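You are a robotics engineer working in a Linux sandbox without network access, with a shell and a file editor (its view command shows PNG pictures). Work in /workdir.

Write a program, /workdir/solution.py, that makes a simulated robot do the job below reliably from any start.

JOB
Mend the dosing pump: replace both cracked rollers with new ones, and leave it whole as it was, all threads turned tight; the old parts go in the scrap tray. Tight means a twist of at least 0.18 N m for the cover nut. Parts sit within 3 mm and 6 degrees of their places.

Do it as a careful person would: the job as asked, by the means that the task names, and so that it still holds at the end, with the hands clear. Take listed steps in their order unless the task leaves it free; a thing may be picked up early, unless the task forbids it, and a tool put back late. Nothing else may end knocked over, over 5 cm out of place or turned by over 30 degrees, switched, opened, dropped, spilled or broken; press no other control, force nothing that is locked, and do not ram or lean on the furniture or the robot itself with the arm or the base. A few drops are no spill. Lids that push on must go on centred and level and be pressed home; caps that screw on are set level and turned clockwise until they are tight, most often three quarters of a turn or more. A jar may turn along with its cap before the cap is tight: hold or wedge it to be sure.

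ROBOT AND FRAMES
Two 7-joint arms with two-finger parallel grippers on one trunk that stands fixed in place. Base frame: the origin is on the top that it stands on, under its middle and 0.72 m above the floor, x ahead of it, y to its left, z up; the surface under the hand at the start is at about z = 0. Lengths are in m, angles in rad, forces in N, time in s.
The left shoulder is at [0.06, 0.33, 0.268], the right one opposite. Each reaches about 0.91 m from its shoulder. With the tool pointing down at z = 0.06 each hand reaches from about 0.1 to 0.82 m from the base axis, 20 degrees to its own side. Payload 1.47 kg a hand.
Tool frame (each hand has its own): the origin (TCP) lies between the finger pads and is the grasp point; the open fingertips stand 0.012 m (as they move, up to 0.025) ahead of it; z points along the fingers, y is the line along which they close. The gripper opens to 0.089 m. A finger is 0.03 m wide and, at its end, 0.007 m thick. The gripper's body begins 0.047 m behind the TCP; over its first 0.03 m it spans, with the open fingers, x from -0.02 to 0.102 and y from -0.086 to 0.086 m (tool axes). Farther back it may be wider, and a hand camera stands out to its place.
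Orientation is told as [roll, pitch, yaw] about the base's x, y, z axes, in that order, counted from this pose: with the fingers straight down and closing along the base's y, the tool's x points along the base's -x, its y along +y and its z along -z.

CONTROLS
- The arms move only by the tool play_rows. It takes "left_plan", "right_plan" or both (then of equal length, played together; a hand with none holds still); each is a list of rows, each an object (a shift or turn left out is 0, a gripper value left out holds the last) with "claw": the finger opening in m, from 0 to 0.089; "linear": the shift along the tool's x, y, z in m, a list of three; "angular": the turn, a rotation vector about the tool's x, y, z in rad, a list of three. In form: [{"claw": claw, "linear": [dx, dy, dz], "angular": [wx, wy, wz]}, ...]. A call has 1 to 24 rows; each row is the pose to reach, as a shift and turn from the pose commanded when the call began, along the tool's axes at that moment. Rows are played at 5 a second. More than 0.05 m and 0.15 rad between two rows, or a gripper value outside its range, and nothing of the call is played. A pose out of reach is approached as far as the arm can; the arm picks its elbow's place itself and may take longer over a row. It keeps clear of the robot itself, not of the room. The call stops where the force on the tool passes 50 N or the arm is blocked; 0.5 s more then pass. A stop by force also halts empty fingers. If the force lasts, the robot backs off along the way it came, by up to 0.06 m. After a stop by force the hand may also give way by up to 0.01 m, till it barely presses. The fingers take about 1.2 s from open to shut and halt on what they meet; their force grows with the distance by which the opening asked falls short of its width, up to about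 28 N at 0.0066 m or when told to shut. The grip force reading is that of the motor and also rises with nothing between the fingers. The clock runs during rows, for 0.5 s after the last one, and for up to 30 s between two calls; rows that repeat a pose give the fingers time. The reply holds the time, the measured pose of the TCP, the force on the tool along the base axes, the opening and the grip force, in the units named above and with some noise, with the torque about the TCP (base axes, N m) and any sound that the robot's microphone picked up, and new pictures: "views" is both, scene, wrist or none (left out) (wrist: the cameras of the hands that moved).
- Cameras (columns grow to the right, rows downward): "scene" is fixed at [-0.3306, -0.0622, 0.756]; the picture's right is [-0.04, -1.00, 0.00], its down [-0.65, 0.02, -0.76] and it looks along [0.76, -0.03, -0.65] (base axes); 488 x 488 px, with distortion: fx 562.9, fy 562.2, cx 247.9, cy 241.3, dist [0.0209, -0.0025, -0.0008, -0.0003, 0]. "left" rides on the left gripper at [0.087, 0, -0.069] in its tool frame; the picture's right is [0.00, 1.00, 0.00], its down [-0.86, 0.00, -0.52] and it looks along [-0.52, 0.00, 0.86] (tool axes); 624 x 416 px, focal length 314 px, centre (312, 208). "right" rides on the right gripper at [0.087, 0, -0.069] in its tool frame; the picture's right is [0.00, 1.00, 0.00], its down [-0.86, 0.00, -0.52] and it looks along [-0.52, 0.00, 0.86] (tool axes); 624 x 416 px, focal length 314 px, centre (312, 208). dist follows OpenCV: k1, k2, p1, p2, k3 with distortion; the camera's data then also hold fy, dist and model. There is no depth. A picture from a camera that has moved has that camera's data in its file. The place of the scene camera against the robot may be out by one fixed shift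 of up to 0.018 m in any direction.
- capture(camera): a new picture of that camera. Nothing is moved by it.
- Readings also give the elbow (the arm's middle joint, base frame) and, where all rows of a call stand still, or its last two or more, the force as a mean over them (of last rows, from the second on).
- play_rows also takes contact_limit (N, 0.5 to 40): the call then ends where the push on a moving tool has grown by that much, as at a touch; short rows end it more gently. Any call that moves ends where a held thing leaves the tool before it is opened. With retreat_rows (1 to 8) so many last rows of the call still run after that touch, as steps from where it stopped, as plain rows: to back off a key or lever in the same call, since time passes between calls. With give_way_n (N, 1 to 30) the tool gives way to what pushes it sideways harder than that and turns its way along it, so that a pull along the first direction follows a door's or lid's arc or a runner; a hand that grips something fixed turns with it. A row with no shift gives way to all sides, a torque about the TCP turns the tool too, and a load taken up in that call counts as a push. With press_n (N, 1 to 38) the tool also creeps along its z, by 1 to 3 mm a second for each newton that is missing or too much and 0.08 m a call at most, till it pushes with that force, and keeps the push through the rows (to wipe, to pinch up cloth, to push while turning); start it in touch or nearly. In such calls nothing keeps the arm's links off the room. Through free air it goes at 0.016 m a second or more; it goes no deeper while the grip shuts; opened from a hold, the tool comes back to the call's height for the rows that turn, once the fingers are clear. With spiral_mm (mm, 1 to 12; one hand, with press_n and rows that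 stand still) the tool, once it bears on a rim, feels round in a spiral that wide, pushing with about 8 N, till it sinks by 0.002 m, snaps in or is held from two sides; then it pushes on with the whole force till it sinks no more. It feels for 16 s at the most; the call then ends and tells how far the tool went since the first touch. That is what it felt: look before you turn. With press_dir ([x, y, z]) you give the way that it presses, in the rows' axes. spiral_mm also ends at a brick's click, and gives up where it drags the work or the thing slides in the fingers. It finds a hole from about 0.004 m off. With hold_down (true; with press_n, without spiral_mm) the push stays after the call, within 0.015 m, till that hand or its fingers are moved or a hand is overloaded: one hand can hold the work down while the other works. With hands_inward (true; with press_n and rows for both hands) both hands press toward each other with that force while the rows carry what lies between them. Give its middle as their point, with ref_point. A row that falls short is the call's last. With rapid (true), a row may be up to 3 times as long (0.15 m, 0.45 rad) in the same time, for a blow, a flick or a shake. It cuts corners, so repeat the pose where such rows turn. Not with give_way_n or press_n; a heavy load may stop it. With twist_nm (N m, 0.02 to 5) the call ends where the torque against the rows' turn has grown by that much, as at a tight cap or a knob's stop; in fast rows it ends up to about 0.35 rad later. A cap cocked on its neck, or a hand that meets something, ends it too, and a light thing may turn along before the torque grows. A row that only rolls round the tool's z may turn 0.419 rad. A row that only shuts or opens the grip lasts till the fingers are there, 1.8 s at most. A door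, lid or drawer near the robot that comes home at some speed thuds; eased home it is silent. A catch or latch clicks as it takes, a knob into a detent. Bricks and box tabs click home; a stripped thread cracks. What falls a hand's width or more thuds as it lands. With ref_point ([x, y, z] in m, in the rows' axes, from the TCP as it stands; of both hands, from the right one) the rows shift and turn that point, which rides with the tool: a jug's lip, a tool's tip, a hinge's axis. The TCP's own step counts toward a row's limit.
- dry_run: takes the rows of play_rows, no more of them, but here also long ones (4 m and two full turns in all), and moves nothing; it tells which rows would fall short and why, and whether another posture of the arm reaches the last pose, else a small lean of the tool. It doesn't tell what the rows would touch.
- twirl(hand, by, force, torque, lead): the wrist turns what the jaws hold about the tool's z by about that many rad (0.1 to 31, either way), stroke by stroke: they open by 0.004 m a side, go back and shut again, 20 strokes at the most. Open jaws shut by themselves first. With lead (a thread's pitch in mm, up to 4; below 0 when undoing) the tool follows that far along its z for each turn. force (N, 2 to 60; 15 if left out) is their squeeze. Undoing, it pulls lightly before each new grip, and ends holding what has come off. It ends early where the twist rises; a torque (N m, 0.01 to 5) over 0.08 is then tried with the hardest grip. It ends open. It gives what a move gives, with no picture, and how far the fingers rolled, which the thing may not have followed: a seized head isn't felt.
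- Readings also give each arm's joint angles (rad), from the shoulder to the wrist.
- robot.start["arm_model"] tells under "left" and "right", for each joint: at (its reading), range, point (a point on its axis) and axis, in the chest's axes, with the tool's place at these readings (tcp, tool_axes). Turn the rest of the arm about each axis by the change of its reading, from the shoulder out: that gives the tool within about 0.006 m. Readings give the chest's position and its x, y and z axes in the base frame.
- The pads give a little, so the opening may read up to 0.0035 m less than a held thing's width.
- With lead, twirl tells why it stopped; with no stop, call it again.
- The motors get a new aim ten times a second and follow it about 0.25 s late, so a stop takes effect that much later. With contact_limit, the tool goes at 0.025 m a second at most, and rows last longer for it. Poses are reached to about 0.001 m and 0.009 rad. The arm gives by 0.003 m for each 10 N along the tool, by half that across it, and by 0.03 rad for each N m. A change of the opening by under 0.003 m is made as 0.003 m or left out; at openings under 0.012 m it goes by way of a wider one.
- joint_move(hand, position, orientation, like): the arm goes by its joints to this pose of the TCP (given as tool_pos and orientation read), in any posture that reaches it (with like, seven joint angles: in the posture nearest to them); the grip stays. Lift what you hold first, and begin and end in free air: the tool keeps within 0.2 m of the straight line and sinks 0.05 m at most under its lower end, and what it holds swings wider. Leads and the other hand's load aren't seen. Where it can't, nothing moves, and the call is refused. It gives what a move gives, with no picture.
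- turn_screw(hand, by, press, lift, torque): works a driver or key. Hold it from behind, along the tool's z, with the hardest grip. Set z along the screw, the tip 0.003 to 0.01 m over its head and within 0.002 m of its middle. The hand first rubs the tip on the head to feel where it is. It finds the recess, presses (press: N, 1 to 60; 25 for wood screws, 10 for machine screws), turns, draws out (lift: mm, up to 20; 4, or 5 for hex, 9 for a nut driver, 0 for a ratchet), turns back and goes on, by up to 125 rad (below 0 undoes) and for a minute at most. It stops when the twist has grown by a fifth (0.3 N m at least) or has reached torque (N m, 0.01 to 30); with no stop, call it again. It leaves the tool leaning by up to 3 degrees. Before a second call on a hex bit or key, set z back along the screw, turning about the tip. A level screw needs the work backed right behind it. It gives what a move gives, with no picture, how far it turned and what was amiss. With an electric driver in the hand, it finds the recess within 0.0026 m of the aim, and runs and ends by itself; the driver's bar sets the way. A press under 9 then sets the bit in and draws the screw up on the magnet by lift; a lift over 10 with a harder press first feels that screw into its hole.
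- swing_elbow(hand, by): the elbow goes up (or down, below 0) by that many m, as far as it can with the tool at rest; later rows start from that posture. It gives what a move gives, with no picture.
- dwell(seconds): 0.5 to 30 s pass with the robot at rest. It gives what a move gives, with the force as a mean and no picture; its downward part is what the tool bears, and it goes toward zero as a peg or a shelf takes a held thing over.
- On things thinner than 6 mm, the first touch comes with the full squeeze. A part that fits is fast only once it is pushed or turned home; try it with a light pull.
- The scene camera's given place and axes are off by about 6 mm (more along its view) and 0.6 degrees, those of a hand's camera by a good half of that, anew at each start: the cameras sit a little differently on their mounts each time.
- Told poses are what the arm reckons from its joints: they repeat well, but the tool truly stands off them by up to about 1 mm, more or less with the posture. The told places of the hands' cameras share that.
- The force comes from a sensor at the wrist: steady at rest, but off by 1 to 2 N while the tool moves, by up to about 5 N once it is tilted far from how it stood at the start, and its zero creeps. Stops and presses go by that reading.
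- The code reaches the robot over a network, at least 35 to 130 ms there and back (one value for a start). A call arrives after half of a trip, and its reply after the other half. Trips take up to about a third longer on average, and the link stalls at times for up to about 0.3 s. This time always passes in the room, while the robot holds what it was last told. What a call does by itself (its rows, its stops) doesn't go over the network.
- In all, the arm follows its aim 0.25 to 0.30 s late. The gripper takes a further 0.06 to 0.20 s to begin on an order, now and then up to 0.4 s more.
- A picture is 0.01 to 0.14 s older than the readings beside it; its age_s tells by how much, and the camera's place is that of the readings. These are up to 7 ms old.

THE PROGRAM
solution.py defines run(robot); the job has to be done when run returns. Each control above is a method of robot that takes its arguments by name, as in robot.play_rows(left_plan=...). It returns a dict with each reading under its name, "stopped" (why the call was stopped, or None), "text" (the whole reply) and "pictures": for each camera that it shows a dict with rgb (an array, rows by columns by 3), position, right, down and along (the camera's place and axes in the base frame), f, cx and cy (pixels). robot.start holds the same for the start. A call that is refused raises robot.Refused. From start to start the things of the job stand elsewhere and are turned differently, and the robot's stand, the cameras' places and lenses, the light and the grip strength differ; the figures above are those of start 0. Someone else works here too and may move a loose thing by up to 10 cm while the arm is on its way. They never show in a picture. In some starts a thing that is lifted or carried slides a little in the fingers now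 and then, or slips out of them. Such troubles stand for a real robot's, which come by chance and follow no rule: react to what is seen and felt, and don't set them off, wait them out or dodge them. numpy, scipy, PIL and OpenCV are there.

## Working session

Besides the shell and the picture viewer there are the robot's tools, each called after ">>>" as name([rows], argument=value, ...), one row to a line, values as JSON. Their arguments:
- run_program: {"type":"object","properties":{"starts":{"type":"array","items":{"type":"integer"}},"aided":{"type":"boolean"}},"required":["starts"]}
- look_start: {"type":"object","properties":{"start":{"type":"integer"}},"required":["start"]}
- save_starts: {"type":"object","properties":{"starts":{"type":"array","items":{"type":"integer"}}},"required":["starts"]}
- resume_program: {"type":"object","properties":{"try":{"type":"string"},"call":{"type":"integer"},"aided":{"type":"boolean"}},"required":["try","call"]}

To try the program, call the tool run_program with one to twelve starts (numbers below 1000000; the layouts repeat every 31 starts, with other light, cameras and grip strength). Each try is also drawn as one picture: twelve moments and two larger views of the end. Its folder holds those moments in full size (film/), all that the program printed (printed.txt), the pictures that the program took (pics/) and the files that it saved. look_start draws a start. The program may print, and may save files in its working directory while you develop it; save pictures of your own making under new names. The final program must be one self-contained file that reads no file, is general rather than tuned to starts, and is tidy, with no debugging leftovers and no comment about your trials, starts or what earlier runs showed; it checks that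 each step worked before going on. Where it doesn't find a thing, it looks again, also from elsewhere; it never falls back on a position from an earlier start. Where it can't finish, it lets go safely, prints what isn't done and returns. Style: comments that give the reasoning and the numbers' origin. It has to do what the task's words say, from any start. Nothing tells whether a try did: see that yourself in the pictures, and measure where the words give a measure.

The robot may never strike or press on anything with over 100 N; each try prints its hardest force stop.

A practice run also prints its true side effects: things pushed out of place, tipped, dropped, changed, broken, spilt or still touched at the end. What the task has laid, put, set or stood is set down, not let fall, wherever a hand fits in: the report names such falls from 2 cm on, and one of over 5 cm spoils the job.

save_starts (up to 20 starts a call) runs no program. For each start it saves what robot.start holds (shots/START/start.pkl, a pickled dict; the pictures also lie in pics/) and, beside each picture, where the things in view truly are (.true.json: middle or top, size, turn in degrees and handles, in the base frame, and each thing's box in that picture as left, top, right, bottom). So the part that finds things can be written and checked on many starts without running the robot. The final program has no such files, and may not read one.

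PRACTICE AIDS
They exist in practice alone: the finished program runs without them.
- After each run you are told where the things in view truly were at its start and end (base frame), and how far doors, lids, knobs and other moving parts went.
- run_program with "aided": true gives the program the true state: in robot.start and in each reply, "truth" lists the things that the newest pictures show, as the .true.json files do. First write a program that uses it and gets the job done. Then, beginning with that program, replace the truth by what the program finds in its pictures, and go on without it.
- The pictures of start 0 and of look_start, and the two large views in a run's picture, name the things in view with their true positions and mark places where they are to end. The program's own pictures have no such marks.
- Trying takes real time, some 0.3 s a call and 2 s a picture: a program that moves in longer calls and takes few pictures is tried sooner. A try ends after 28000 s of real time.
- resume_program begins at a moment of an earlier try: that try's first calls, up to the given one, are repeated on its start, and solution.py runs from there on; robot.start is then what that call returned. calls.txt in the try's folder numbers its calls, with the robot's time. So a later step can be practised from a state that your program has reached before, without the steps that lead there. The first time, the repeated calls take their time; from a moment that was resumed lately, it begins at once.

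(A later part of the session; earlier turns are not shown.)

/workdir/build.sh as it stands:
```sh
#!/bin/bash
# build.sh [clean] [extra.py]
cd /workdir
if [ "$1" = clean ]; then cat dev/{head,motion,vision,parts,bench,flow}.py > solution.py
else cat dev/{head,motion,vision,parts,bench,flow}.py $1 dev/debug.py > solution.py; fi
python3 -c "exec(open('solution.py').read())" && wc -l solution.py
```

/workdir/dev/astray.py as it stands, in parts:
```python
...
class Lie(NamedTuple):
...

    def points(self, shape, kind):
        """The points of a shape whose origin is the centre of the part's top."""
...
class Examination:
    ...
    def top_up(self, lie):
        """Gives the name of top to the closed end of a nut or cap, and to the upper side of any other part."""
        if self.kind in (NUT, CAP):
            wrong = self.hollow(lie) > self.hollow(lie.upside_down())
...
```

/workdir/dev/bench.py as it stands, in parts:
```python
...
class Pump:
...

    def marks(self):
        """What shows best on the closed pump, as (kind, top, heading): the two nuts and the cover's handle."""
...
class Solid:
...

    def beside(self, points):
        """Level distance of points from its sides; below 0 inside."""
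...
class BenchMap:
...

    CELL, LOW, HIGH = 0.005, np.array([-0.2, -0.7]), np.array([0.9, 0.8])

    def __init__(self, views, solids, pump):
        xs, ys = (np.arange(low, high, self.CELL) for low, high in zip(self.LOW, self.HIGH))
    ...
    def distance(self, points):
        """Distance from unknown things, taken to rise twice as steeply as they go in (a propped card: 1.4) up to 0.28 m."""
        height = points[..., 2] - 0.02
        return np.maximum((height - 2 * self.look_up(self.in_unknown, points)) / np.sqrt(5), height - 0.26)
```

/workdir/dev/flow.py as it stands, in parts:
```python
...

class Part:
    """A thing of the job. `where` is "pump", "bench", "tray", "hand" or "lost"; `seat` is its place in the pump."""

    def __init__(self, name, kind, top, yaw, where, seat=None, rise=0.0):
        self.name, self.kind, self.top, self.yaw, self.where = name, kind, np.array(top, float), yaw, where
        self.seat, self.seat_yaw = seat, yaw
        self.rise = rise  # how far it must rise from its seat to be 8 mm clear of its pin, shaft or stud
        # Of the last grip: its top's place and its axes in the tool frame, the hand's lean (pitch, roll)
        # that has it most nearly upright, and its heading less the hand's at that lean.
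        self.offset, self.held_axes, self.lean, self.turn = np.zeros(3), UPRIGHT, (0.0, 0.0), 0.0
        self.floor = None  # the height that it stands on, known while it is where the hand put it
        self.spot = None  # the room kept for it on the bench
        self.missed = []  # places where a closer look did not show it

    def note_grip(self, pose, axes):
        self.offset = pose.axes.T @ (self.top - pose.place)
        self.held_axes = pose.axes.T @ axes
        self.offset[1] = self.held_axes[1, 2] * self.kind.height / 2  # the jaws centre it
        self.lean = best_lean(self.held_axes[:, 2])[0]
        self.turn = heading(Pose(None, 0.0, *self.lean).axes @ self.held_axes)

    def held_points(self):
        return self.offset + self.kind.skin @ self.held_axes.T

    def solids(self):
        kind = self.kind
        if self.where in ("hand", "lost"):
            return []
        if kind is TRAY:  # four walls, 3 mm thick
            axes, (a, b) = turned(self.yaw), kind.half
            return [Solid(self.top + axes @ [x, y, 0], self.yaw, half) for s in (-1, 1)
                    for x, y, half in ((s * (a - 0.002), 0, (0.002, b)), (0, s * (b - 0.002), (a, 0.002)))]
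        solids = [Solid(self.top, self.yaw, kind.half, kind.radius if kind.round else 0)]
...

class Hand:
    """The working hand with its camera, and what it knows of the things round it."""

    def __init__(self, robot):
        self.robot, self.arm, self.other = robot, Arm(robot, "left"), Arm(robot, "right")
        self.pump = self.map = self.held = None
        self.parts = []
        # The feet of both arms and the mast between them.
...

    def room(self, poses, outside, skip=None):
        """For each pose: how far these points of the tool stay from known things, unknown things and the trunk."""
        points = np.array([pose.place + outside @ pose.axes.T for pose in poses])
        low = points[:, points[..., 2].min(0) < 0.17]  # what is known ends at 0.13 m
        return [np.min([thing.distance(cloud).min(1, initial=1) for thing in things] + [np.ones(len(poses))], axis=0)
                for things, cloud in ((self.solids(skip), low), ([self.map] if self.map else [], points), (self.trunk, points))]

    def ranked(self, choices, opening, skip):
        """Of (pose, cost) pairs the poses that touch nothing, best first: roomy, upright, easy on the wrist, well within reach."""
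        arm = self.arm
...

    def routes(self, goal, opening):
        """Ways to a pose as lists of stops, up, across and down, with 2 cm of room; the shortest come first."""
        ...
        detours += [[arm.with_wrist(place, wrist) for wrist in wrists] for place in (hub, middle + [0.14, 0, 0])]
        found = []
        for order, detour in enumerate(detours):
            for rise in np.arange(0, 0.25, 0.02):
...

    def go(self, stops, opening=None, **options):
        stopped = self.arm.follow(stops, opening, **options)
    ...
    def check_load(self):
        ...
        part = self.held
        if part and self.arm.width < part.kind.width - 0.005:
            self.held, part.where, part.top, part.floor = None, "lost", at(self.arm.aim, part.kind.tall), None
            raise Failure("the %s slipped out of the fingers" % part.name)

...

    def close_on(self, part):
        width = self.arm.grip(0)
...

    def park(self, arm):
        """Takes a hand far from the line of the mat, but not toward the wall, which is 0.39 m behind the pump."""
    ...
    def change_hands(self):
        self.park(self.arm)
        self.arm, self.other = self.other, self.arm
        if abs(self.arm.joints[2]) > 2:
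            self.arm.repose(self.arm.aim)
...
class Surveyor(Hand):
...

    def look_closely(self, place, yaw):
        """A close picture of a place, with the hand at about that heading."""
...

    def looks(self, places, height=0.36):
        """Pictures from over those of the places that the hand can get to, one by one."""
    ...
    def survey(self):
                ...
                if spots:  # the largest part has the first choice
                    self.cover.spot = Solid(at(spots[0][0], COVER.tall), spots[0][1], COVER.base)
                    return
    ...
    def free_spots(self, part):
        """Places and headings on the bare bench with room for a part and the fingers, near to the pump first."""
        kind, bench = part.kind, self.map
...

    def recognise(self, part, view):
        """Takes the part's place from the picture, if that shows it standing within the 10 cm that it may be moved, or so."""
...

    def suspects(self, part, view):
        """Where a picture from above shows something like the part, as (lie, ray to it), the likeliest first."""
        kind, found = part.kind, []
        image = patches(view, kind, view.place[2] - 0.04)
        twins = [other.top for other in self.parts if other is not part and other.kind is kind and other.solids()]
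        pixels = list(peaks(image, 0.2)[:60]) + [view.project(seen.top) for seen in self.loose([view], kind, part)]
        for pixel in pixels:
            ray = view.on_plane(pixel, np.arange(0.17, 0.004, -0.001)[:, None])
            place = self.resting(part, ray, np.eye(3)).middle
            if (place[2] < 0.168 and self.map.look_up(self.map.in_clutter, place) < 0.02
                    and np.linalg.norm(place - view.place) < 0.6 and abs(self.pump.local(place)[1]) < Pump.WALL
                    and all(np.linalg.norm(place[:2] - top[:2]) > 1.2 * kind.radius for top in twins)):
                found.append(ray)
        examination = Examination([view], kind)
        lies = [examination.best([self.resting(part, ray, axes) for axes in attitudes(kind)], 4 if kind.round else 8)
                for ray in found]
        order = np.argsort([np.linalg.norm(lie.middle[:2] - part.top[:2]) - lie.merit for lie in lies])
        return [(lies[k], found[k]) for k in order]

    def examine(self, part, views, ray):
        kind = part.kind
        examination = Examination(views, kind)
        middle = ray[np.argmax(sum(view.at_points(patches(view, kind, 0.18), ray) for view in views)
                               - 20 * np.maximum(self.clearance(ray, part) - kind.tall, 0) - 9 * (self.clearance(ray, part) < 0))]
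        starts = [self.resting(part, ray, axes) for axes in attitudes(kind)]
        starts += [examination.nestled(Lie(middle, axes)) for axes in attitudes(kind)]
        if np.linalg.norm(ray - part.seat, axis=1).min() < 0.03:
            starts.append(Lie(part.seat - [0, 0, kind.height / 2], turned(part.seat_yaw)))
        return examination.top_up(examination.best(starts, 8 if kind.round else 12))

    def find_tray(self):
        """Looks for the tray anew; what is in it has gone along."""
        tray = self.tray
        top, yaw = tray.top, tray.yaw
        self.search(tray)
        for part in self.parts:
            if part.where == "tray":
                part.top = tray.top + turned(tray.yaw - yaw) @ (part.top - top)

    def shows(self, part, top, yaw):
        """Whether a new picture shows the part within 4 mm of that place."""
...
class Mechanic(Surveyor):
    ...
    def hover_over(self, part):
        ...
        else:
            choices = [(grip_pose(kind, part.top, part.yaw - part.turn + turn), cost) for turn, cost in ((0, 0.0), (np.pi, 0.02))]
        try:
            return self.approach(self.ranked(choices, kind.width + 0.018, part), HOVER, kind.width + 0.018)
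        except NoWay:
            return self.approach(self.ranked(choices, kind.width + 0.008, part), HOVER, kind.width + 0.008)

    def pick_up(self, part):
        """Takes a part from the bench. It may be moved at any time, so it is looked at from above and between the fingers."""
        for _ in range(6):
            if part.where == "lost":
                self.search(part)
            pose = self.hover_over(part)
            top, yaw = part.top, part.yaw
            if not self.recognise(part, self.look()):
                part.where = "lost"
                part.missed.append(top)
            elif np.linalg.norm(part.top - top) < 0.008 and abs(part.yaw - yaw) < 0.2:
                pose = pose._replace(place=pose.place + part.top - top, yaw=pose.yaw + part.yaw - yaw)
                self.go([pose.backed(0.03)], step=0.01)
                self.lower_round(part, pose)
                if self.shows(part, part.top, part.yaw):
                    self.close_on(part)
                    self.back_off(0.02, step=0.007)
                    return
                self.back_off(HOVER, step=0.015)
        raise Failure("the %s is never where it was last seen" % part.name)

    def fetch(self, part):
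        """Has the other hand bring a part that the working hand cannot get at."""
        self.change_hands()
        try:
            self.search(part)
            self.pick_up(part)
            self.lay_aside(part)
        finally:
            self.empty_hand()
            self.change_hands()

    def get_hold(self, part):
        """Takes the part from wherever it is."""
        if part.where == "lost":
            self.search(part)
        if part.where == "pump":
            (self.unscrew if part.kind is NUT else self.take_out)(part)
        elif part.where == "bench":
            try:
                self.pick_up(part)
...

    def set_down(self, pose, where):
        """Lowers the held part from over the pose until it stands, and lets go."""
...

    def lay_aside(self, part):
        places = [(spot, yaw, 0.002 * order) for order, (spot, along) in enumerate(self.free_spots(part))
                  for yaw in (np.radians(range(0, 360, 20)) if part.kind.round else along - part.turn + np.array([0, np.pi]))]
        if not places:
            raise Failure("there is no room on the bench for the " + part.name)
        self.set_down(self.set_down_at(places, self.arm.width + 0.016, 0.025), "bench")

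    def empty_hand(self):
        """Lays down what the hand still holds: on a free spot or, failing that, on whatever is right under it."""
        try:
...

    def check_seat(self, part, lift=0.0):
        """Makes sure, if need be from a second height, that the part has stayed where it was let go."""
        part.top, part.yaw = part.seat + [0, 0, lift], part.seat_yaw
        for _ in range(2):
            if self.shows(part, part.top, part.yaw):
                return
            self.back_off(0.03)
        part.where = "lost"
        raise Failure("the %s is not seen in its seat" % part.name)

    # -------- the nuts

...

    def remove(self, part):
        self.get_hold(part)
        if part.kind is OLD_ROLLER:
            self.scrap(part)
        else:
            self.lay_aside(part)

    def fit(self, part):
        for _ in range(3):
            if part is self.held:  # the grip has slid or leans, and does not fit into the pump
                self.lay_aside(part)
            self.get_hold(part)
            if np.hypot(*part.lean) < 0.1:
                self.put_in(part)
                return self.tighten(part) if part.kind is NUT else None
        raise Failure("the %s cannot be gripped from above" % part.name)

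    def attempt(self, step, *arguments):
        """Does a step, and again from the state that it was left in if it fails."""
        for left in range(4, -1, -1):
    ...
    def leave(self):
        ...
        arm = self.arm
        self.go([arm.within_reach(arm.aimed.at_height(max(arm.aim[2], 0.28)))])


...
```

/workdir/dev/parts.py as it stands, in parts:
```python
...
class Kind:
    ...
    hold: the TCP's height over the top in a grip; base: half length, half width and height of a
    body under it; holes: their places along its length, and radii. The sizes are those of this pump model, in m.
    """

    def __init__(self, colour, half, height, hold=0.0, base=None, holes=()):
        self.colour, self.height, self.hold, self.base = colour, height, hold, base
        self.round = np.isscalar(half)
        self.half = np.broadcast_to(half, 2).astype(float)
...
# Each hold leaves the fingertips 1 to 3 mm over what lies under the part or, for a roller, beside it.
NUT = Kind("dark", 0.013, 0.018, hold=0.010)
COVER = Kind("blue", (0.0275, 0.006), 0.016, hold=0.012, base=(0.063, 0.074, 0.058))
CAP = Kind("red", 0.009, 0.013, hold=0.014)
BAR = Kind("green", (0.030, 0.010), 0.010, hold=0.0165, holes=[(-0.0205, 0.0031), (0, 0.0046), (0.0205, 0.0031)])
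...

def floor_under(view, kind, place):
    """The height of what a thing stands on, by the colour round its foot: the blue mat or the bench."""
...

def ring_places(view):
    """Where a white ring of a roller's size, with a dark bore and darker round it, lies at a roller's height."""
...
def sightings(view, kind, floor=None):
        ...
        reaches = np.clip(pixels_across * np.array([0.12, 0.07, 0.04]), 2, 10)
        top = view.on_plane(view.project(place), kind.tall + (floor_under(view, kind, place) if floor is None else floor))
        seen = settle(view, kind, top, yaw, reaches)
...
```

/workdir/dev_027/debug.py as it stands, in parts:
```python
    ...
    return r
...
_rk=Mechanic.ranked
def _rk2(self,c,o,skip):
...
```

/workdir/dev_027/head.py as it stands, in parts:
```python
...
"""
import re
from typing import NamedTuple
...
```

```bash
cd /workdir && python3 - <<'E'
from ed import *
F='dev/flow.py'
# ---- Part
between(F,'class Part:','    def held_points(self):','''class Part:
    """A thing of the job. `seat` is its place in the pump.

    `where` is "pump", "bench" (standing on it), "astray" (known to lie anyhow else), "lost", "hand" or "tray".
    """

    def __init__(self, name, kind, top, yaw, where, seat=None, rise=0.0):
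        self.name, self.kind, self.top, self.yaw, self.where = name, kind, np.array(top, float), yaw, where
        self.seat, self.seat_yaw = seat, yaw
        self.rise = rise  # how far it must rise from its seat to be 8 mm clear of its pin, shaft or stud
        # Of the last grip: the opening, its top's place and its axes in the tool frame, the hand's lean (pitch, roll)
        # that has it most nearly upright, its heading less the hand's at that lean, and whether it suits the pump.
        self.width, self.offset, self.held_axes = kind.width, np.zeros(3), UPRIGHT
        self.lean, self.turn, self.true_grip = (0.0, 0.0), 0.0, False
        self.floor = None  # the height that it stands on, known while it is where the hand put it
        self.spot = None  # the room kept for it on the bench
        self.lie = None  # how it was last found after a search
        self.missed = False  # whether a look from over the grip has failed to show it since it was last moved

    def stand(self, top, yaw):
        if not self.kind.round:  # its ends look alike; it has turned the lesser way
            self.yaw += wrap(2 * (yaw - self.yaw)) / 2
        self.top, self.where = top, "bench"

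    def note_grip(self, pose, axes, width):
        self.width, self.offset, self.held_axes = width, pose.axes.T @ (self.top - pose.place), pose.axes.T @ axes
        self.offset[1] = self.held_axes[1, 2] * self.kind.height / 2  # the jaws centre it
        self.lean = best_lean(self.held_axes[:, 2])[0]
        self.turn = heading(Pose(None, 0.0, *self.lean).axes @ self.held_axes)
        self.true_grip = self.where != "astray" and np.hypot(*self.lean) < 0.1

''')
sub(F,'''if self.where in ("hand", "lost"):''','''if self.where in ("hand", "lost", "astray"):''')
# ---- general grips
sub(F,'''class Hand:
''','''def any_grips(kind, lie):
    """Grips on a part that lies anyhow, as (pose, cost, width). The cheapest let a lean of the hand stand it up."""
    floor = min(lie.points(kind.skin, kind)[:, 2].min(), 0.007)  # no floor is higher than the tray's
    spins = range(0, 360, 20 if kind.round else 90)
    for spin, sideways in [(spin, 0) for spin in spins] + [(0, 90), (0, -90)]:
        for tip in [0] if kind.base else range(0, 360, 10):  # the cover's plate leaves the fingers no play
            tool = Rot.from_euler("yxz", [tip, sideways, spin], degrees=True).as_matrix() @ UPRIGHT  # in the part's frame
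            lean, width = Pose.of(None, lie.axes @ tool), np.ptp(kind.shape @ tool[:, 1])
            if not (-0.65 <= lean.pitch <= 1.0 and abs(lean.roll) <= 0.5 and width < 0.065) or (kind.base and sideways):
                continue
            release, left = min((best_lean(way * tool[2]) for way in kind.ways_up), key=lambda found: found[1])
            up, body = Pose(None, 0.0, *release).axes[2], (kind.skin + [0, 0, kind.height / 2]) @ tool
            for shift, depth in product((0, -0.007, 0.007), (0.008, 0.005, 0.002, -0.002)):
                middle = np.array([shift, 0, TIP - depth])  # the part's, in the tool frame
                pose, bite = lean.moved_to(lie.middle - lean.axes @ middle), depth + abs(tool[2, 2]) * kind.height / 2
                hand = hand_points(width + 0.018)
                if bite > 0.004 and (pose.place[2] + hand @ lean.axes[2]).min() > floor + 0.0012 and not (kind.base and depth > 0.005):
                    # Let go up to 0.25 rad off the upright, or a few mm high, it still comes to stand.
                    fall = max(((middle + body) @ up).min() - (hand @ up).min(), 0)
                    yield pose, 0.06 * max(left - 0.25, 0) + 0.5 * fall + 0.3 * abs(shift) - 1.5 * min(bite, 0.009), width


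class Hand:
''')
sub(F,'''        self.pump = self.map = self.held = None
''','''        self.pump = self.map = self.held = self.came_from = None
''')
between(F,'    def room(self, poses','    def ranked(','''    def room(self, poses, outside, skip=None):
        """For each pose: how far, up to 4 cm, these points of the tool stay from known things, unknown things and the trunk."""
        points = np.array([pose.place + outside @ pose.axes.T for pose in poses])
        lowest = points[..., 2].min(0)
        unknown = [thing for thing in (self.map, self.pump and self.pump.wall()) if thing]
        return [np.min([thing.distance(points[:, lowest < thing.height + 0.04]).min(1, initial=0.04) for thing in things]
                       + [np.full(len(poses), 0.04)], axis=0) for things in (self.solids(skip), unknown, self.trunk)]

''')
between(F,'    def routes(self','    def go(self','''    def level_leg(self, start, end, least, outside):
        """The stops of a level way between two poses, at the lowest height from `least` up that leaves 2 cm of room."""
        arm = self.arm
        for height in least + np.arange(0, 0.25, 0.015):
            first, last = (arm.within_reach(pose.at_height(height)) for pose in (start, end))
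            poses = arm.path([first, last], 0.015, 0.15)[len(arm.path([first], 0.015, 0.15)) - 1:]
            if np.min(self.room(poses, outside)[:2]) > 0.02:
                return [first, first, last, last]  # the arm lags and would cut a corner, so each is given twice
        return None

    def routes(self, goal, opening):
        """Ways to a pose as lists of stops: up, across and down."""
        arm, here = self.arm, self.arm.aimed
        outside = self.outside(max(opening, arm.width))[::3]
        wrists = (np.clip(arm.wrist, -WRIST_END, WRIST_END), arm.wrist_for(goal))
        # A way round leads farther from the trunk, where the hand has room to turn; out of a corner it leads back as it came.
        middle, hub = (here.place + goal.place) / 2, np.array([0.27, 0.0, 0.0])
        detours = [[], [arm.with_wrist(middle + [0.07, 0, 0], np.mean(wrists))], [here.moved_to(hub), goal.moved_to(hub)]]
        detours += [[self.came_from]] if self.came_from else []
        detours += [[arm.with_wrist(place, wrist) for wrist in wrists] for place in (hub, middle + [0.14, 0, 0])]
        for detour in detours:
            ends, least = [here] + detour + [goal], [here.place[2]] + [0.06] * len(detour) + [goal.place[2]]
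            legs = [self.level_leg(ends[k], ends[k + 1], max(least[k:k + 2]), outside) for k in range(len(ends) - 1)]
            if all(legs):
                yield sum(legs, []) + [goal]

    def approach(self, poses, back, opening=None):
        """Goes to `back` short of the first of these poses that the arm can get to, and returns that pose."""
        self.arm.mend_posture()
        trials = 0
        for pose in poses[:40]:
            for stops in self.routes(pose.backed(back), opening or 0):
                trials += 1
                all_the_way, gets_there = self.arm.trial(stops + [pose])
                if all_the_way:
                    try:
                        if self.go(stops, opening):
                            raise Failure("the %s arm was stopped on its way" % self.arm.side)
                    except NoWay:  # the dry run passed by a hair; the next pose gets its ways from here
                        break
                    if np.linalg.norm(stops[-4].place - stops[-3].place) > 0.05:
                        self.came_from = stops[-4]
                    return pose
                if not gets_there:
                    break
            if trials > 60:
                break
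        raise NoWay("the %s arm has no way there" % self.arm.side)

''')
sub(F,'''self.arm.width < part.kind.width - 0.005:
            self.held, part.where, part.top, part.floor = None, "lost", at(self.arm.aim, part.kind.tall), None
''','''self.arm.width < part.width - 0.005:
            self.held, part.where, part.missed = None, "lost", False
            part.top, part.yaw = at(self.arm.aim, part.kind.tall), self.arm.pose.yaw + part.turn
''')
between(F,'    def close_on(self','    def park(','''    def close_on(self, part, axes=None, width=None):
        """Shuts the fingers on a part: one that stands upright, unless its axes and its width in this grip are given."""
        width = width or part.kind.width
        closed = self.arm.grip(0)
        if abs(closed - width) > 0.0035:  # the pads give by that much
            self.arm.grip(max(closed, width) + 0.012)
            self.back_off(HOVER, step=0.015)
            part.where = "lost"
            raise Failure("the fingers closed to %.1f mm, which is not the %s" % (closed * 1000, part.name))
        part.note_grip(self.arm.pose, turned(part.yaw) if axes is None else axes, width)
        self.held, part.where = part, "hand"

    def let_go(self, where):
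        part, pose = self.held, self.arm.pose
        self.held, part.where, part.missed = None, where, False
        part.top, part.yaw = pose.place + pose.axes @ part.offset, pose.yaw + part.turn
        self.arm.grip(part.width + 0.013)
        self.back_off(HOVER, step=0.015)

''')
sub(F,'''        self.arm, self.other = self.other, self.arm
''','''        self.arm, self.other, self.came_from = self.other, self.arm, None
''')
# ---- looks
between(F,'    def look_closely(self','    def looks(','''    def look_closely(self, part, place):
        """Up to three close pictures of a place, from sides at least 0.5 rad apart and with nothing in front of it."""
        # The place comes to lie a little over the picture's middle, clear of the fingers.
        camera, sight = np.array([0.087, 0, -0.069]), np.array([-0.42, 0, 0.907])
        views, sides = [], []
        for _ in range(3):
            choices = []
            for yaw, pitch, extra in product(np.radians(range(0, 360, 20)), (0, 0.45), (0, 0.07)):
                pose, distance = Pose(place, yaw, pitch), 0.17 + part.kind.radius + extra
                side = -pose.axes @ sight
                if all(side @ other < np.cos(0.5) for other in sides):
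                    hidden = self.clearance(place + np.arange(0.02, 0.2, 0.01)[:, None] * side, part).min() < 0.005
                    pose = pose.moved_to(place - pose.axes @ camera + distance * side)
                    choices.append((pose, 0.1 * extra + 0.02 * hidden + 0.001 * abs(self.arm.wrist_for(pose) - self.arm.wrist)))
            try:
                sides.append(-self.approach(self.ranked(choices, 0.04, None), 0, 0.04).axes @ sight)
            except NoWay:
                break
            views.append(self.look())
        return views

''')
sub(F,'''                    self.cover.spot = Solid(at(spots[0][0], COVER.tall), spots[0][1], COVER.base)''','''                    self.cover.spot = Solid(at(spots[0][0], COVER.tall), spots[0][1], COVER.base)''')
sub(F,'''        """Places and headings on the bare bench with room for a part and the fingers, near to the pump first."""''','''        """(place, heading, cost) on the bare bench with room for a part and the fingers; roomy and near to the pump first."""''')
between(F,'''        found = []
        for yaw in np.radians([0] if kind.round''','    def recognise(','''        yaws, costs = np.radians([0] if kind.round else range(0, 180, 15)), []
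        for yaw in yaws:
            foot = Solid(np.zeros(3), yaw, kind.base or kind.half, kind.radius if kind.round else 0)
            gap, room, even_room, from_trunk = (bench.least_under(image, foot)
                                                for image in (gaps, bench.room, bench.even_room, trunk))
            # On the mat's edge a small part would lean; the cover does so by 1.4 degrees only.
            cost = way + (0.2 if kind is COVER else 0.8) * (even_room < 0.007) + 10 * np.maximum(0.045 - gap, 0)
            costs.append(np.where(handy & (gap > 0.012) & (room > 0) & (from_trunk > 0.02), cost, np.inf))
        costs, spots = np.dstack(costs), []
        for _ in range(20):
            cell = np.unravel_index(np.argmin(costs), costs.shape)[:2]
            spots += [(bench.cells[cell], yaws[k], costs[cell][k]) for k in np.argsort(costs[cell]) if costs[cell][k] < np.inf]
            costs[np.linalg.norm(bench.cells - bench.cells[cell], axis=2) < 0.035] = np.inf
        return spots

''')
between(F,'    def suspects(self','    def find_tray(','''    def suspects(self, part, view):
        """Where a picture from above shows something like the part, as (rough lie, ray to it), the likeliest first."""
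        kind, examination, found = part.kind, Examination([view], part.kind), []
        twins = [other.top for other in self.parts if other is not part and other.kind is kind and other.solids()]
        standing = [view.project(seen.top) for seen in self.loose([view], kind, part)]
        for pixel in standing + list(peaks(patches(view, kind, view.place[2] - 0.04), 0.2)[:60]):
            ray = view.on_plane(pixel, np.arange(0.17, 0.004, -0.001)[:, None])  # nothing rests higher than a perched cover
            place = self.resting(part, ray, np.eye(3)).middle
            if (place[2] < ray[0, 2] and self.map.look_up(self.map.in_clutter, place) < 0.02
                    and np.linalg.norm(place - view.place) < 0.6 and abs(self.pump.local(place)[1]) < Pump.WALL
                    and all(np.linalg.norm(place[:2] - top[:2]) > 1.2 * kind.radius for top in twins)):
                starts = [self.resting(part, ray, axes) for axes in attitudes(kind)]
                found.append((examination.best(starts, 4 if kind.round else 8), ray))
        return sorted(found, key=lambda pair: np.linalg.norm(pair[0].middle[:2] - part.top[:2]) - pair[0].merit)

    def examine(self, part, views, ray):
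        """How the part lies, by close pictures, if it is somewhere on this ray."""
        kind, examination, free = part.kind, Examination(views, part.kind), self.clearance(ray, part)
        likely = sum(view.at_points(patches(view, kind, 0.17 + kind.radius), ray) for view in views)
        middle = ray[np.argmax(likely - 20 * np.maximum(free - kind.tall, 0) - 9 * (free < 0))]  # not in the air, not in a thing
        starts = [self.resting(part, ray, axes) for axes in attitudes(kind)]
        starts += [examination.nestled(Lie(middle, axes)) for axes in attitudes(kind)]
        if np.linalg.norm(ray - part.seat, axis=1).min() < 0.03:
            starts.append(Lie(part.seat - [0, 0, kind.height / 2], turned(part.seat_yaw)))
        return examination.top_up(examination.best(starts, 8 if kind.round else 12))

    def lookouts(self, place):
        """Pictures from over a place, first with the camera over it and then the hand, and from all along the bench."""
        yield from self.looks([place + [0.09, 0, 0], place], 0.3)
        along = ((-0.15, 0), (0.08, 0), (-0.35, 0), (-0.15, -0.17), (-0.15, 0.15), (0.08, 0.18), (0.08, -0.17))
        yield from self.looks([self.pump.point(u, v, 0) for u, v in along])

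    def search(self, part):
        """Finds a part wherever and however it lies.

        A part in clear sight has a merit of 1.35 or more, one half hidden about 1.1, and look-alikes less than 1.
        """
        part.where, part.floor, tried, best = "lost", None, [], Lie(None, None)
        for view in self.lookouts(part.top):
            fresh = ((rough, ray) for rough, ray in self.suspects(part, view)
                     if rough.merit > 0.6 and all(np.linalg.norm(rough.middle[:2] - place[:2]) > 0.02 for place in tried))
            for rough, ray in islice(fresh, 3):
                tried.append(rough.middle)
                views = self.look_closely(part, rough.middle)
                if views:
                    best = max(best, self.examine(part, views + [view] * (len(views) < 2), ray), key=lambda lie: lie.merit)
                if best.merit > 1.35:
                    break
            if best.merit > 1.0:
                return self.note_lie(part, best)
        raise Failure("the %s is not to be seen" % part.name)

    @staticmethod
    def note_lie(part, lie):
        """Tells from its lie whether a part is in its seat, stands on the bench or is astray."""
        kind, lowest = part.kind, lie.points(part.kind.skin, part.kind)[:, 2].min()
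        # Its height is what the pictures tell least well, but it cannot hover over the bench or be sunk in it.
        if lowest < 0.008:
            lie = lie._replace(middle=lie.middle + [0, 0, np.clip(lowest, 0, MAT + 0.002) - lowest])
        if kind.round:  # the grips count from a level x axis
            lie = lie._replace(axes=Rot.from_euler("xz", [lie.tilt, heading(lie.axes[:, 2:]) + np.pi / 2]).as_matrix())
        elif lie.axes[:2, 0] @ unit(part.yaw) < 0:
            lie = lie._replace(axes=lie.axes * [-1, -1, 1])
        part.lie, part.top, part.where = lie, lie.points(np.zeros(3), kind), "astray"
        off = part.top - part.seat - [0, 0, np.clip(part.top[2] - part.seat[2], 0, THREAD) * (kind is NUT)]
        if lie.tilt < 0.15 and np.linalg.norm(off) < 0.0035:
            part.top, part.yaw, part.where = part.top - off, part.seat_yaw, "pump"
        elif lie.tilt < 0.12 and lowest < MAT + 0.002 and not part.missed:
            part.stand(at(part.top, kind.tall + MAT / 2), heading(lie.axes))

''')
sub(F,'''        self.search(tray)
''','''        if not any(self.recognise(tray, view) for view in self.lookouts(top)):
            raise Failure("the scrap tray is not to be seen")
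''')
# ---- taking
sub(F,'''            choices = [(grip_pose(kind, part.top, part.yaw - part.turn + turn), cost) for turn, cost in ((0, 0.0), (np.pi, 0.02))]
        try:
            return self.approach(self.ranked(choices, kind.width + 0.018, part), HOVER, kind.width + 0.018)
        except NoWay:
            return self.approach(self.ranked(choices, kind.width + 0.008, part), HOVER, kind.width + 0.008)
''','''            choices = [(grip_pose(kind, part.top, part.yaw + turn), -0.01 * np.cos(turn + part.turn)) for turn in (0, np.pi)]
        return self.open_over(part, choices, kind.width)

    def open_over(self, part, choices, width):
        """Goes to HOVER short of the best of these grips with 9 mm of play for each finger, or else with 4 mm."""
        try:
            return self.approach(self.ranked(choices, width + 0.018, part), HOVER, width + 0.018)
        except NoWay:
            return self.approach(self.ranked(choices, width + 0.008, part), HOVER, width + 0.008)
''')
between(F,'    def pick_up(self, part):','    def set_down(self','''    def pick_up(self, part):
        """Takes a part from the bench. It may be moved at any time, so it is looked at from above and between the fingers."""
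        for _ in range(6):
            pose = self.hover_over(part)
            top, yaw, view = part.top, part.yaw, self.look()
            if not self.recognise(part, view):
                part.where, part.missed = "lost", True
                return
            if np.linalg.norm(part.top - top) < 0.008 and abs(part.yaw - yaw) < 0.2:
                pose = pose._replace(place=pose.place + part.top - top, yaw=pose.yaw + part.yaw - yaw)
                self.go([pose.backed(0.03)], step=0.01)
                self.lower_round(part, pose)
                if self.shows(part, part.top, part.yaw):
                    self.close_on(part)
                    # With its foot on the mat's edge a small part leans by up to 20 degrees, and stays so in the fingers.
                    if part.floor is None and part.kind is not COVER and 0.12 < mat_share(view, part.kind, part.top) < 0.6:
                        part.true_grip = False
                    self.back_off(0.02, step=0.007)
                    return
                self.back_off(HOVER, step=0.015)
        part.where, part.missed = "lost", True

    def gather(self, part):
        """Takes a part that lies anyhow, and lifts it straight up, clear of any pin or stud that it may have caught on."""
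        kind, grips = part.kind, list(any_grips(part.kind, part.lie))
        for width in sorted({round(width, 3) for _, _, width in grips},
                            key=lambda width: min(cost for _, cost, other in grips if round(other, 3) == width)):
            try:
                pose = self.open_over(part, [(pose, cost) for pose, cost, other in grips if round(other, 3) == width], width)
                break
            except NoWay:
                continue
        else:
            raise NoWay("the fingers cannot get at the " + part.name)
        lie = min((part.lie, part.lie.upside_down())[:len(kind.ways_up)], key=lambda lie: best_lean(pose.axes.T @ lie.axes[:, 2])[1])
        part.top = lie.points(np.zeros(3), kind)
        self.lower_round(part, pose)
        self.close_on(part, lie.axes, width)
        if self.go([pose.moved_to(pose.place + [0, 0, part.rise])], step=0.005, contact_limit=15):
            self.go([pose], step=0.005, contact_limit=5)
            self.let_go("lost")
            raise Failure("the %s is stuck" % part.name)
        self.lay_aside(part)
        # A part that has been stood up may have toppled, and a nut or cap may have been taken the wrong way round.
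        part.top[2], part.floor = kind.tall + MAT / 2, None
        if lie.tilt > 0.5:
            part.where = "lost"

    def fetch(self, part):
        """Has the other hand bring a part that the working hand cannot get at."""
        self.change_hands()
        try:
            self.search(part)
            for _ in range(2):
                if part.where in ("bench", "astray"):
                    (self.pick_up if part.where == "bench" else self.gather)(part)
                if part.where != "lost":
                    break
                self.search(part)
        finally:
            self.empty_hand()
            self.change_hands()

    def advance(self, part):
        """The next step from wherever the part is toward having it upright in the fingers or, from there, on the bench."""
        steps = {"pump": self.unscrew if part.kind is NUT else self.take_out, "bench": self.pick_up, "astray": self.gather,
                 "lost": self.search, "hand": self.lay_aside}
        try:
            steps[part.where](part)
        except NoWay:
            if part.where not in ("bench", "astray"):
                raise
            self.fetch(part)

''')
between(F,'    def lay_aside(self','    def empty_hand(','''    def lay_aside(self, part):
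        places = [(spot, yaw, 0.05 * cost) for spot, along, cost in self.free_spots(part)
                  for yaw in (np.radians(range(0, 360, 20)) if part.kind.round else along - part.turn + np.array([0, np.pi]))]
        if not places:
            raise Failure("there is no room on the bench for the " + part.name)
        self.set_down(self.set_down_at(places, self.arm.width + 0.016, 0.025), "bench")
        part.floor = MAT * (part.top[2] - part.kind.tall > MAT / 2)

''')
between(F,'    def check_seat(self','    # -------- the nuts','''    def check_seat(self, part, lift=0.0):
        """Makes sure, if need be from other sides, that the part has stayed where it was let go."""
        part.top, part.yaw = part.seat + [0, 0, lift], part.seat_yaw
        if not self.shows(part, part.top, part.yaw):
            self.search(part)
            if part.where != "pump":
                raise Failure("the %s is not in its seat" % part.name)

''')
between(F,'    def remove(self','    def attempt(','''    def remove(self, part):
        for _ in range(14):
            if part.where == "hand" and part.kind is OLD_ROLLER and part.true_grip:
                return self.scrap(part)
            self.advance(part)
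            if part.where == "bench" and part.kind is not OLD_ROLLER:
                return None
        raise Failure("the %s cannot be laid away" % part.name)

    def fit(self, part):
        for _ in range(14):
            if part.where == "hand" and part.true_grip:
                part.true_grip = False  # if this fails, the next try begins with a new grip
                self.put_in(part)
                return self.tighten(part) if part.kind is NUT else None
            self.advance(part)
        raise Failure("the %s cannot be gripped from above" % part.name)

''')
sub(F,'''        self.go([arm.within_reach(arm.aimed.at_height(max(arm.aim[2], 0.28)))])
''','''        self.approach([arm.within_reach(arm.aimed.at_height(max(arm.aim[2], 0.28))), arm.with_wrist(np.array([0.3, 0, 0.33]), 0)], 0)
''')
# ---- other files
sub('dev/head.py','import re\n','import re\nfrom itertools import islice, product\n')
sub('dev/motion.py','''    @property
    def axes(self):''','''    @classmethod
    def of(cls, place, axes):
        return cls(place, *Rot.from_matrix(axes @ UPRIGHT).as_euler("xyz")[::-1])

    @property
    def axes(self):''')
sub('dev/motion.py','''Pose(self.aim, *Rot.from_matrix(self.aim_axes @ UPRIGHT).as_euler("xyz")[::-1])''','Pose.of(self.aim, self.aim_axes)')
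sub('dev/astray.py','''    def points(self, shape, kind):''','''    @property
    def tilt(self):
        return np.arccos(np.clip(self.axes[2, 2], -1, 1))

    def points(self, shape, kind):''')
sub('dev/astray.py','if self.kind in (NUT, CAP):','if self.kind.blind:')
sub('dev/parts.py','''holes: their places along its length, and radii. The sizes are those of this pump model, in m.''','''holes: their places along its length, and radii; blind: whether it has a hole in
    its underside alone. The sizes are those of this pump model, in m.''')
sub('dev/parts.py','''base=None, holes=()):
        self.colour, self.height, self.hold, self.base = colour, height, hold, base
''','''base=None, holes=(), blind=False):
        self.colour, self.height, self.hold, self.base, self.blind = colour, height, hold, base, blind
        self.ways_up = (1,) if blind or base else (1, -1)
''')
sub('dev/parts.py','0.018, hold=0.010)','0.018, hold=0.010, blind=True)')
sub('dev/parts.py','0.013, hold=0.014)','0.013, hold=0.014, blind=True)')
between('dev/parts.py','def floor_under(','def ring_places','''def mat_share(view, kind, place):
    """How much of the floor round a thing's foot is the blue mat rather than the grey bench."""
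    ring = at(place, 0) + circle(kind.radius + 0.008, 0)
    mat, grey = (view.at_points(view.mask(colour), ring).sum() for colour in ("mat", "white"))
    return mat / max(mat + grey, 1)


''')
sub('dev/parts.py','''        top = view.on_plane(view.project(place), kind.tall + (floor_under(view, kind, place) if floor is None else floor))
''','''        under = MAT * (mat_share(view, kind, place) > 0.33) if floor is None else floor  # the thing hides some of the mat
        top = view.on_plane(view.project(place), kind.tall + under)
''')
sub('dev/bench.py','''    def marks(self):''','''    def wall(self):
        """The wall, with 3 cm for the wrist and forearm, which are wider than the hand."""
        return Solid(self.point(0, self.WALL + 0.47, 2.0), self.yaw, (2.0, 0.5))

    def marks(self):''')
sub('dev/bench.py','''    def beside(self, points):''','''    @property
    def height(self):
        return self.top[2]

    def beside(self, points):''')
sub('dev/bench.py','''np.array([0.9, 0.8])
''','''np.array([0.9, 0.8])
    height = 0.28  # that of the highest thing on it
''')
sub('dev/bench.py','''(a propped card: 1.4) up to 0.28 m."""
        height = points[..., 2] - 0.02
        return np.maximum((height - 2 * self.look_up(self.in_unknown, points)) / np.sqrt(5), height - 0.26)''','''(a propped card: 1.4)."""
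        slope = (points[..., 2] - 0.02 - 2 * self.look_up(self.in_unknown, points)) / np.sqrt(5)
        return np.maximum(slope, points[..., 2] - self.height)''')
sub('build.sh','parts,bench','parts,astray,bench',2)
sub('dev/debug.py',"for a,b in r[:3]],False)","for a,b,c in r[:3]],False)")
sub('dev/debug.py',"lambda m,r,p:(_r(p.offset)","lambda m,r,p,*a:(_r(p.offset)")
sub('dev/debug.py',"'right_up','inspect'","'gather','inspect'")
sub('dev/debug.py',"_rk=Mechanic.ranked","""_wrap(Mechanic,'examine',lambda m,r,p,v,ray:(len(v),_r(r.middle,1000,0),'tilt',round(np.degrees(r.tilt)),'merit',round(r.merit,2),_true(p,r.middle)),False)
_wrap(Mechanic,'suspects',lambda m,r,p,v:[(_r(l.middle,1000,0),round(l.merit,2)) for l,_ in r[:4]],False)
_wrap(Mechanic,'search',lambda m,r,p:(p.where,_r(p.top)),False)
_rk=Mechanic.ranked""")
E
./build.sh dev/lim.py; grep -n "def lower_round" -A6 dev/flow.py
cat > t24.py <<'E'
from t23 import *
class FA(Arm):
    def __init__(s,side): s.side=side; s.sign=1 if side=='left' else -1; s.shoulder=np.array([.06,.33*s.sign])
for d in samples():
    if len(d['views'])<3: continue
    m,part=fake(d); kind=d['kind']; m.arm=FA(d['side']); m.other=FA('right' if d['side']=='left' else 'left')
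    wide=d['views'][-4] if len(d['views'])>=4 else d['views'][0]; close=d['views'][-3:] if len(d['views'])>=4 else d['views'][1:]
    c=d['c']+([0,0,0.029] if kind is COVER else 0)
    lie=m.examine(part,close,wide.on_plane(wide.project(c),np.arange(0.17,0.004,-0.001)[:,None]))
    m.note_lie(part,lie); s='%s %s t%d z%.0f %s'%(d['id'],d['name'][-7:],d['truth']['tilt'],c[2]*1000,part.where)
    if part.where=='astray':
        t=time.time(); G=list(any_grips(kind,part.lie)); s+=' grips %d'%len(G)
        for w in sorted({round(g[2],3) for g in G}):
            ch=[g[:2] for g in G if round(g[2],3)==w]
            for play in (0.018,0.008):
                R=m.ranked(ch,w+play,part)
                if R: break
            s+=' | w%.0f p%.0f ok %d'%(w*1000,play*1000,len(R))
            if R:
                p=R[0]; l=min((best_lean(way*p.axes.T@part.lie.axes[:,2]) for way in kind.ways_up),key=lambda f:f[1])
                s+=' pitch %.2f roll %.2f -> %s left %.2f mid %s'%(p.pitch,p.roll,l[0],l[1],np.round(p.axes.T@(part.lie.middle-p.place)*1000)[::2])
        s+=' %.0fs'%(time.time()-t)
    print(s)
E
timeout 570 python3 t24.py
```

```text
1952 solution.py
235:    def lower_round(self, part, pose):
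236-        """Takes the open fingers down on both sides of a part."""
237-        if self.lower(pose, 4) > 0.004:
238-            self.back_off(HOVER, step=0.015)
239-            raise Failure("something is in the way of the fingers at the " + part.name)
240-
241-    def close_on(self, part, axes=None, width=None):
157.0  roller t90 z9 astray grips 34 | w18 p18 ok 8 pitch -0.53 roll 0.20 -> (1.0, 0.0) left 0.05 mid [ 7. 27.] | w24 p18 ok 17 pitch 0.17 roll -0.02 -> (0.0, -0.5) left 1.07 mid [ 0. 20.] 0s
157.1  roller t90 z12 astray grips 26 | w18 p18 ok 11 pitch 0.65 roll -0.22 -> (-0.65, 0.0) left 0.22 mid [-7. 27.] | w24 p18 ok 5 pitch 0.00 roll 0.03 -> (0.0, 0.5) left 1.07 mid [-7. 20.] 0s
157.2 nut t0 z118 astray grips 1890 | w26 p18 ok 389 pitch 0.01 roll 0.02 -> (0.0, 0.0) left 0.00 mid [-0. 27.] 4s
157.3 nut t87 z122 astray grips 450 | w18 p18 ok 40 pitch 0.00 roll -0.06 -> (0.0, -0.5) left 1.07 mid [-0. 17.] | w26 p18 ok 55 pitch 0.63 roll 0.22 -> (-0.65, 0.0) left 0.22 mid [-0. 23.] 1s
157.4 tor cap t90 z60 astray grips 414 | w13 p8 ok 0 | w18 p8 ok 0 4s
157.5 tor bar t0 z82 pump
159.0  roller t90 z9 astray grips 86 | w18 p18 ok 32 pitch -0.09 roll 0.17 -> (1.0, 0.0) left 0.22 mid [ 7. 20.] 1s
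159.1  roller t14 z14 astray grips 1046 | w18 p18 ok 319 pitch 0.20 roll -0.12 -> (0.0, 0.0) left 0.00 mid [ 0. 27.] 7s
159.2 cover t0 z134 astray grips 36 | w12 p18 ok 18 pitch -0.00 roll 0.02 -> (0.0, 0.0) left 0.00 mid [-0. 23.] | w55 p18 ok 18 pitch 0.02 roll 0.00 -> (0.0, 0.0) left 0.00 mid [-0. 20.] 0s
158.0  roller t0 z15 bench
160.0  roller t90 z12 astray grips 32 | w18 p8 ok 6 pitch -0.18 roll 0.18 -> (1.0, 0.0) left 0.40 mid [ 7. 23.] | w24 p18 ok 3 pitch -0.17 roll -0.01 -> (0.0, -0.5) left 1.07 mid [ 7. 20.] 0s
160.1  roller t90 z12 astray grips 26 | w18 p18 ok 6 pitch 0.66 roll -0.22 -> (-0.65, 0.0) left 0.22 mid [-7. 27.] | w24 p8 ok 4 pitch 0.00 roll -0.02 -> (0.0, -0.5) left 1.07 mid [ 7. 20.] 0s
160.2 nut t0 z118 astray grips 1890 | w26 p18 ok 286 pitch 0.01 roll -0.00 -> (0.0, 0.0) left 0.00 mid [-0. 27.] 4s
160.3 nut t0 z118 astray grips 1890 | w26 p18 ok 411 pitch 0.00 roll 0.00 -> (0.0, 0.0) left 0.00 mid [ 0. 27.] 4s
160.4 cover t68 z91 astray grips 18 | w55 p18 ok 18 pitch -0.63 roll -0.07 -> (0.0, 0.0) left 0.00 mid [-0. 23.] 0s
162.1  roller t0 z12 bench
162.2 cover t6 z130 astray grips 36 | w12 p18 ok 18 pitch -0.08 roll 0.08 -> (0.0, 0.0) left 0.00 mid [-0. 23.] | w55 p18 ok 18 pitch 0.08 roll 0.08 -> (0.0, 0.0) left 0.00 mid [-0. 20.] 0s
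163.0  roller t90 z12 astray grips 26 | w18 p18 ok 10 pitch 0.66 roll 0.22 -> (-0.65, 0.0) left 0.22 mid [-7. 27.] | w24 p8 ok 0 0s
164.0  roller t0 z15 bench
164.1  roller t90 z9 astray grips 34 | w18 p18 ok 7 pitch 0.67 roll -0.22 -> (-0.65, 0.0) left 0.22 mid [-7. 27.] | w24 p8 ok 0 0s
164.2 nut t0 z118 astray grips 1890 | w26 p18 ok 80 pitch 0.00 roll 0.01 -> (0.0, 0.0) left 0.00 mid [ 7. 23.] 4s
164.3 nut t87 z16 astray grips 108 | w18 p8 ok 0 | w26 p18 ok 18 pitch 0.17 roll -0.18 -> (1.0, -0.5) left 0.73 mid [-7. 20.] 1s
165.0  roller t37 z18 astray grips 478 | w18 p18 ok 213 pitch -0.06 roll -0.10 -> (-0.65, 0.0) left 0.05 mid [ 0. 23.] 3s
165.1 cover t0 z117 pump
166.0  roller t0 z15 bench
166.1  roller t90 z12 astray grips 28 | w18 p18 ok 8 pitch -0.51 roll 0.20 -> (1.0, 0.0) left 0.05 mid [ 7. 27.] | w24 p18 ok 18 pitch 0.00 roll -0.00 -> (0.0, -0.5) left 1.07 mid [ 0. 20.] 0s
166.2 nut t0 z9 bench
166.3 nut t0 z12 bench
166.4 tor cap t180 z10 astray grips 224 | w18 p18 ok 101 pitch -0.35 roll 0.06 -> (1.0, -0.5) left 1.39 mid [ 7. 23.] 1s
166.5 tor bar t0 z82 pump
167.0  roller t90 z9 astray grips 26 | w18 p8 ok 0 | w24 p18 ok 1 pitch 0.00 roll 0.02 -> (0.0, -0.5) left 1.07 mid [-7. 20.] 0s
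167.1  roller t90 z12 astray grips 32 | w18 p18 ok 5 pitch -0.13 roll 0.18 -> (1.0, 0.0) left 0.40 mid [ 7. 23.] | w24 p18 ok 8 pitch 0.00 roll 0.05 -> (0.0, -0.5) left 1.07 mid [ 0. 20.] 0s
167.2 nut t88 z122 astray grips 450 | w18 p8 ok 0 | w26 p18 ok 20 pitch -0.28 roll -0.18 -> (1.0, 0.0) left 0.22 mid [ 7. 23.] 1s
167.3 nut t0 z118 astray grips 1890 | w26 p18 ok 222 pitch 0.00 roll 0.00 -> (0.0, 0.0) left 0.00 mid [ 0. 27.] 4s
167.4 tor cap t0 z10 bench
167.5 tor bar t180 z8 bench
167.6  roller t0 z19 astray grips 1296 | w18 p18 ok 380 pitch 0.00 roll 0.00 -> (0.0, 0.0) left 0.00 mid [ 0. 27.] 7s
167.7  roller t0 z19 astray grips 1296 | w18 p8 ok 46 pitch -0.00 roll 0.00 -> (0.0, 0.0) left 0.00 mid [-0. 27.] 14s
168.0  roller t90 z12 astray grips 28 | w18 p18 ok 2 pitch -0.52 roll -0.20 -> (1.0, 0.0) left 0.05 mid [ 7. 27.] | w24 p8 ok 0 0s
168.1  roller t90 z12 astray grips 28 | w18 p18 ok 2 pitch 0.17 roll 0.18 -> (1.0, -0.5) left 0.73 mid [-7. 23.] | w24 p18 ok 14 pitch 0.00 roll 0.00 -> (0.0, -0.5) left 1.07 mid [ 7. 20.] 0s
168.3 cover t0 z134 astray grips 36 | w12 p18 ok 18 pitch 0.01 roll -0.03 -> (0.0, 0.0) left 0.00 mid [ 0. 20.] | w55 p18 ok 18 pitch -0.03 roll -0.01 -> (0.0, 0.0) left 0.00 mid [ 0. 23.] 0s
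169.0  roller t0 z15 bench
169.1  roller t90 z12 astray grips 110 | w18 p8 ok 0 1s
169.2 nut t0 z118 astray grips 1890 | w26 p18 ok 669 pitch 0.01 roll 0.00 -> (0.0, 0.0) left 0.00 mid [-0. 27.] 4s
169.3 nut t180 z9 astray grips 828 | w26 p18 ok 171 pitch -0.53 roll -0.01 -> (1.0, -0.5) left 1.56 mid [ 0. 27.] 5s
169.4 tor cap t90 z96 astray grips 396 | w13 p8 ok 0 | w18 p18 ok 79 pitch -0.36 roll 0.19 -> (1.0, 0.0) left 0.22 mid [-0. 20.] 3s
169.5 tor bar t0 z8 bench
169.6  roller t90 z9 astray grips 32 | w18 p18 ok 14 pitch -0.52 roll 0.20 -> (1.0, 0.0) left 0.05 mid [ 7. 27.] | w24 p18 ok 10 pitch 0.00 roll -0.01 -> (0.0, -0.5) left 1.07 mid [-0. 20.] 0s
169.7  roller t0 z65 pump
170.0  roller t90 z12 astray grips 34 | w18 p18 ok 16 pitch 0.67 roll 0.22 -> (-0.65, 0.0) left 0.22 mid [-7. 27.] | w24 p18 ok 18 pitch 0.00 roll -0.02 -> (0.0, -0.5) left 1.07 mid [ 0. 20.] 0s
170.1  roller t0 z15 bench
170.2 nut t0 z12 bench
170.3 nut t87 z13 astray grips 110 | w18 p8 ok 0 | w26 p8 ok 0 1s
170.4 tor cap t0 z10 bench
170.5 tor bar t180 z8 bench
170.6  roller t90 z60 astray grips 462 | w18 p8 ok 0 | w24 p8 ok 0 4s
170.7  roller t0 z65 pump
```

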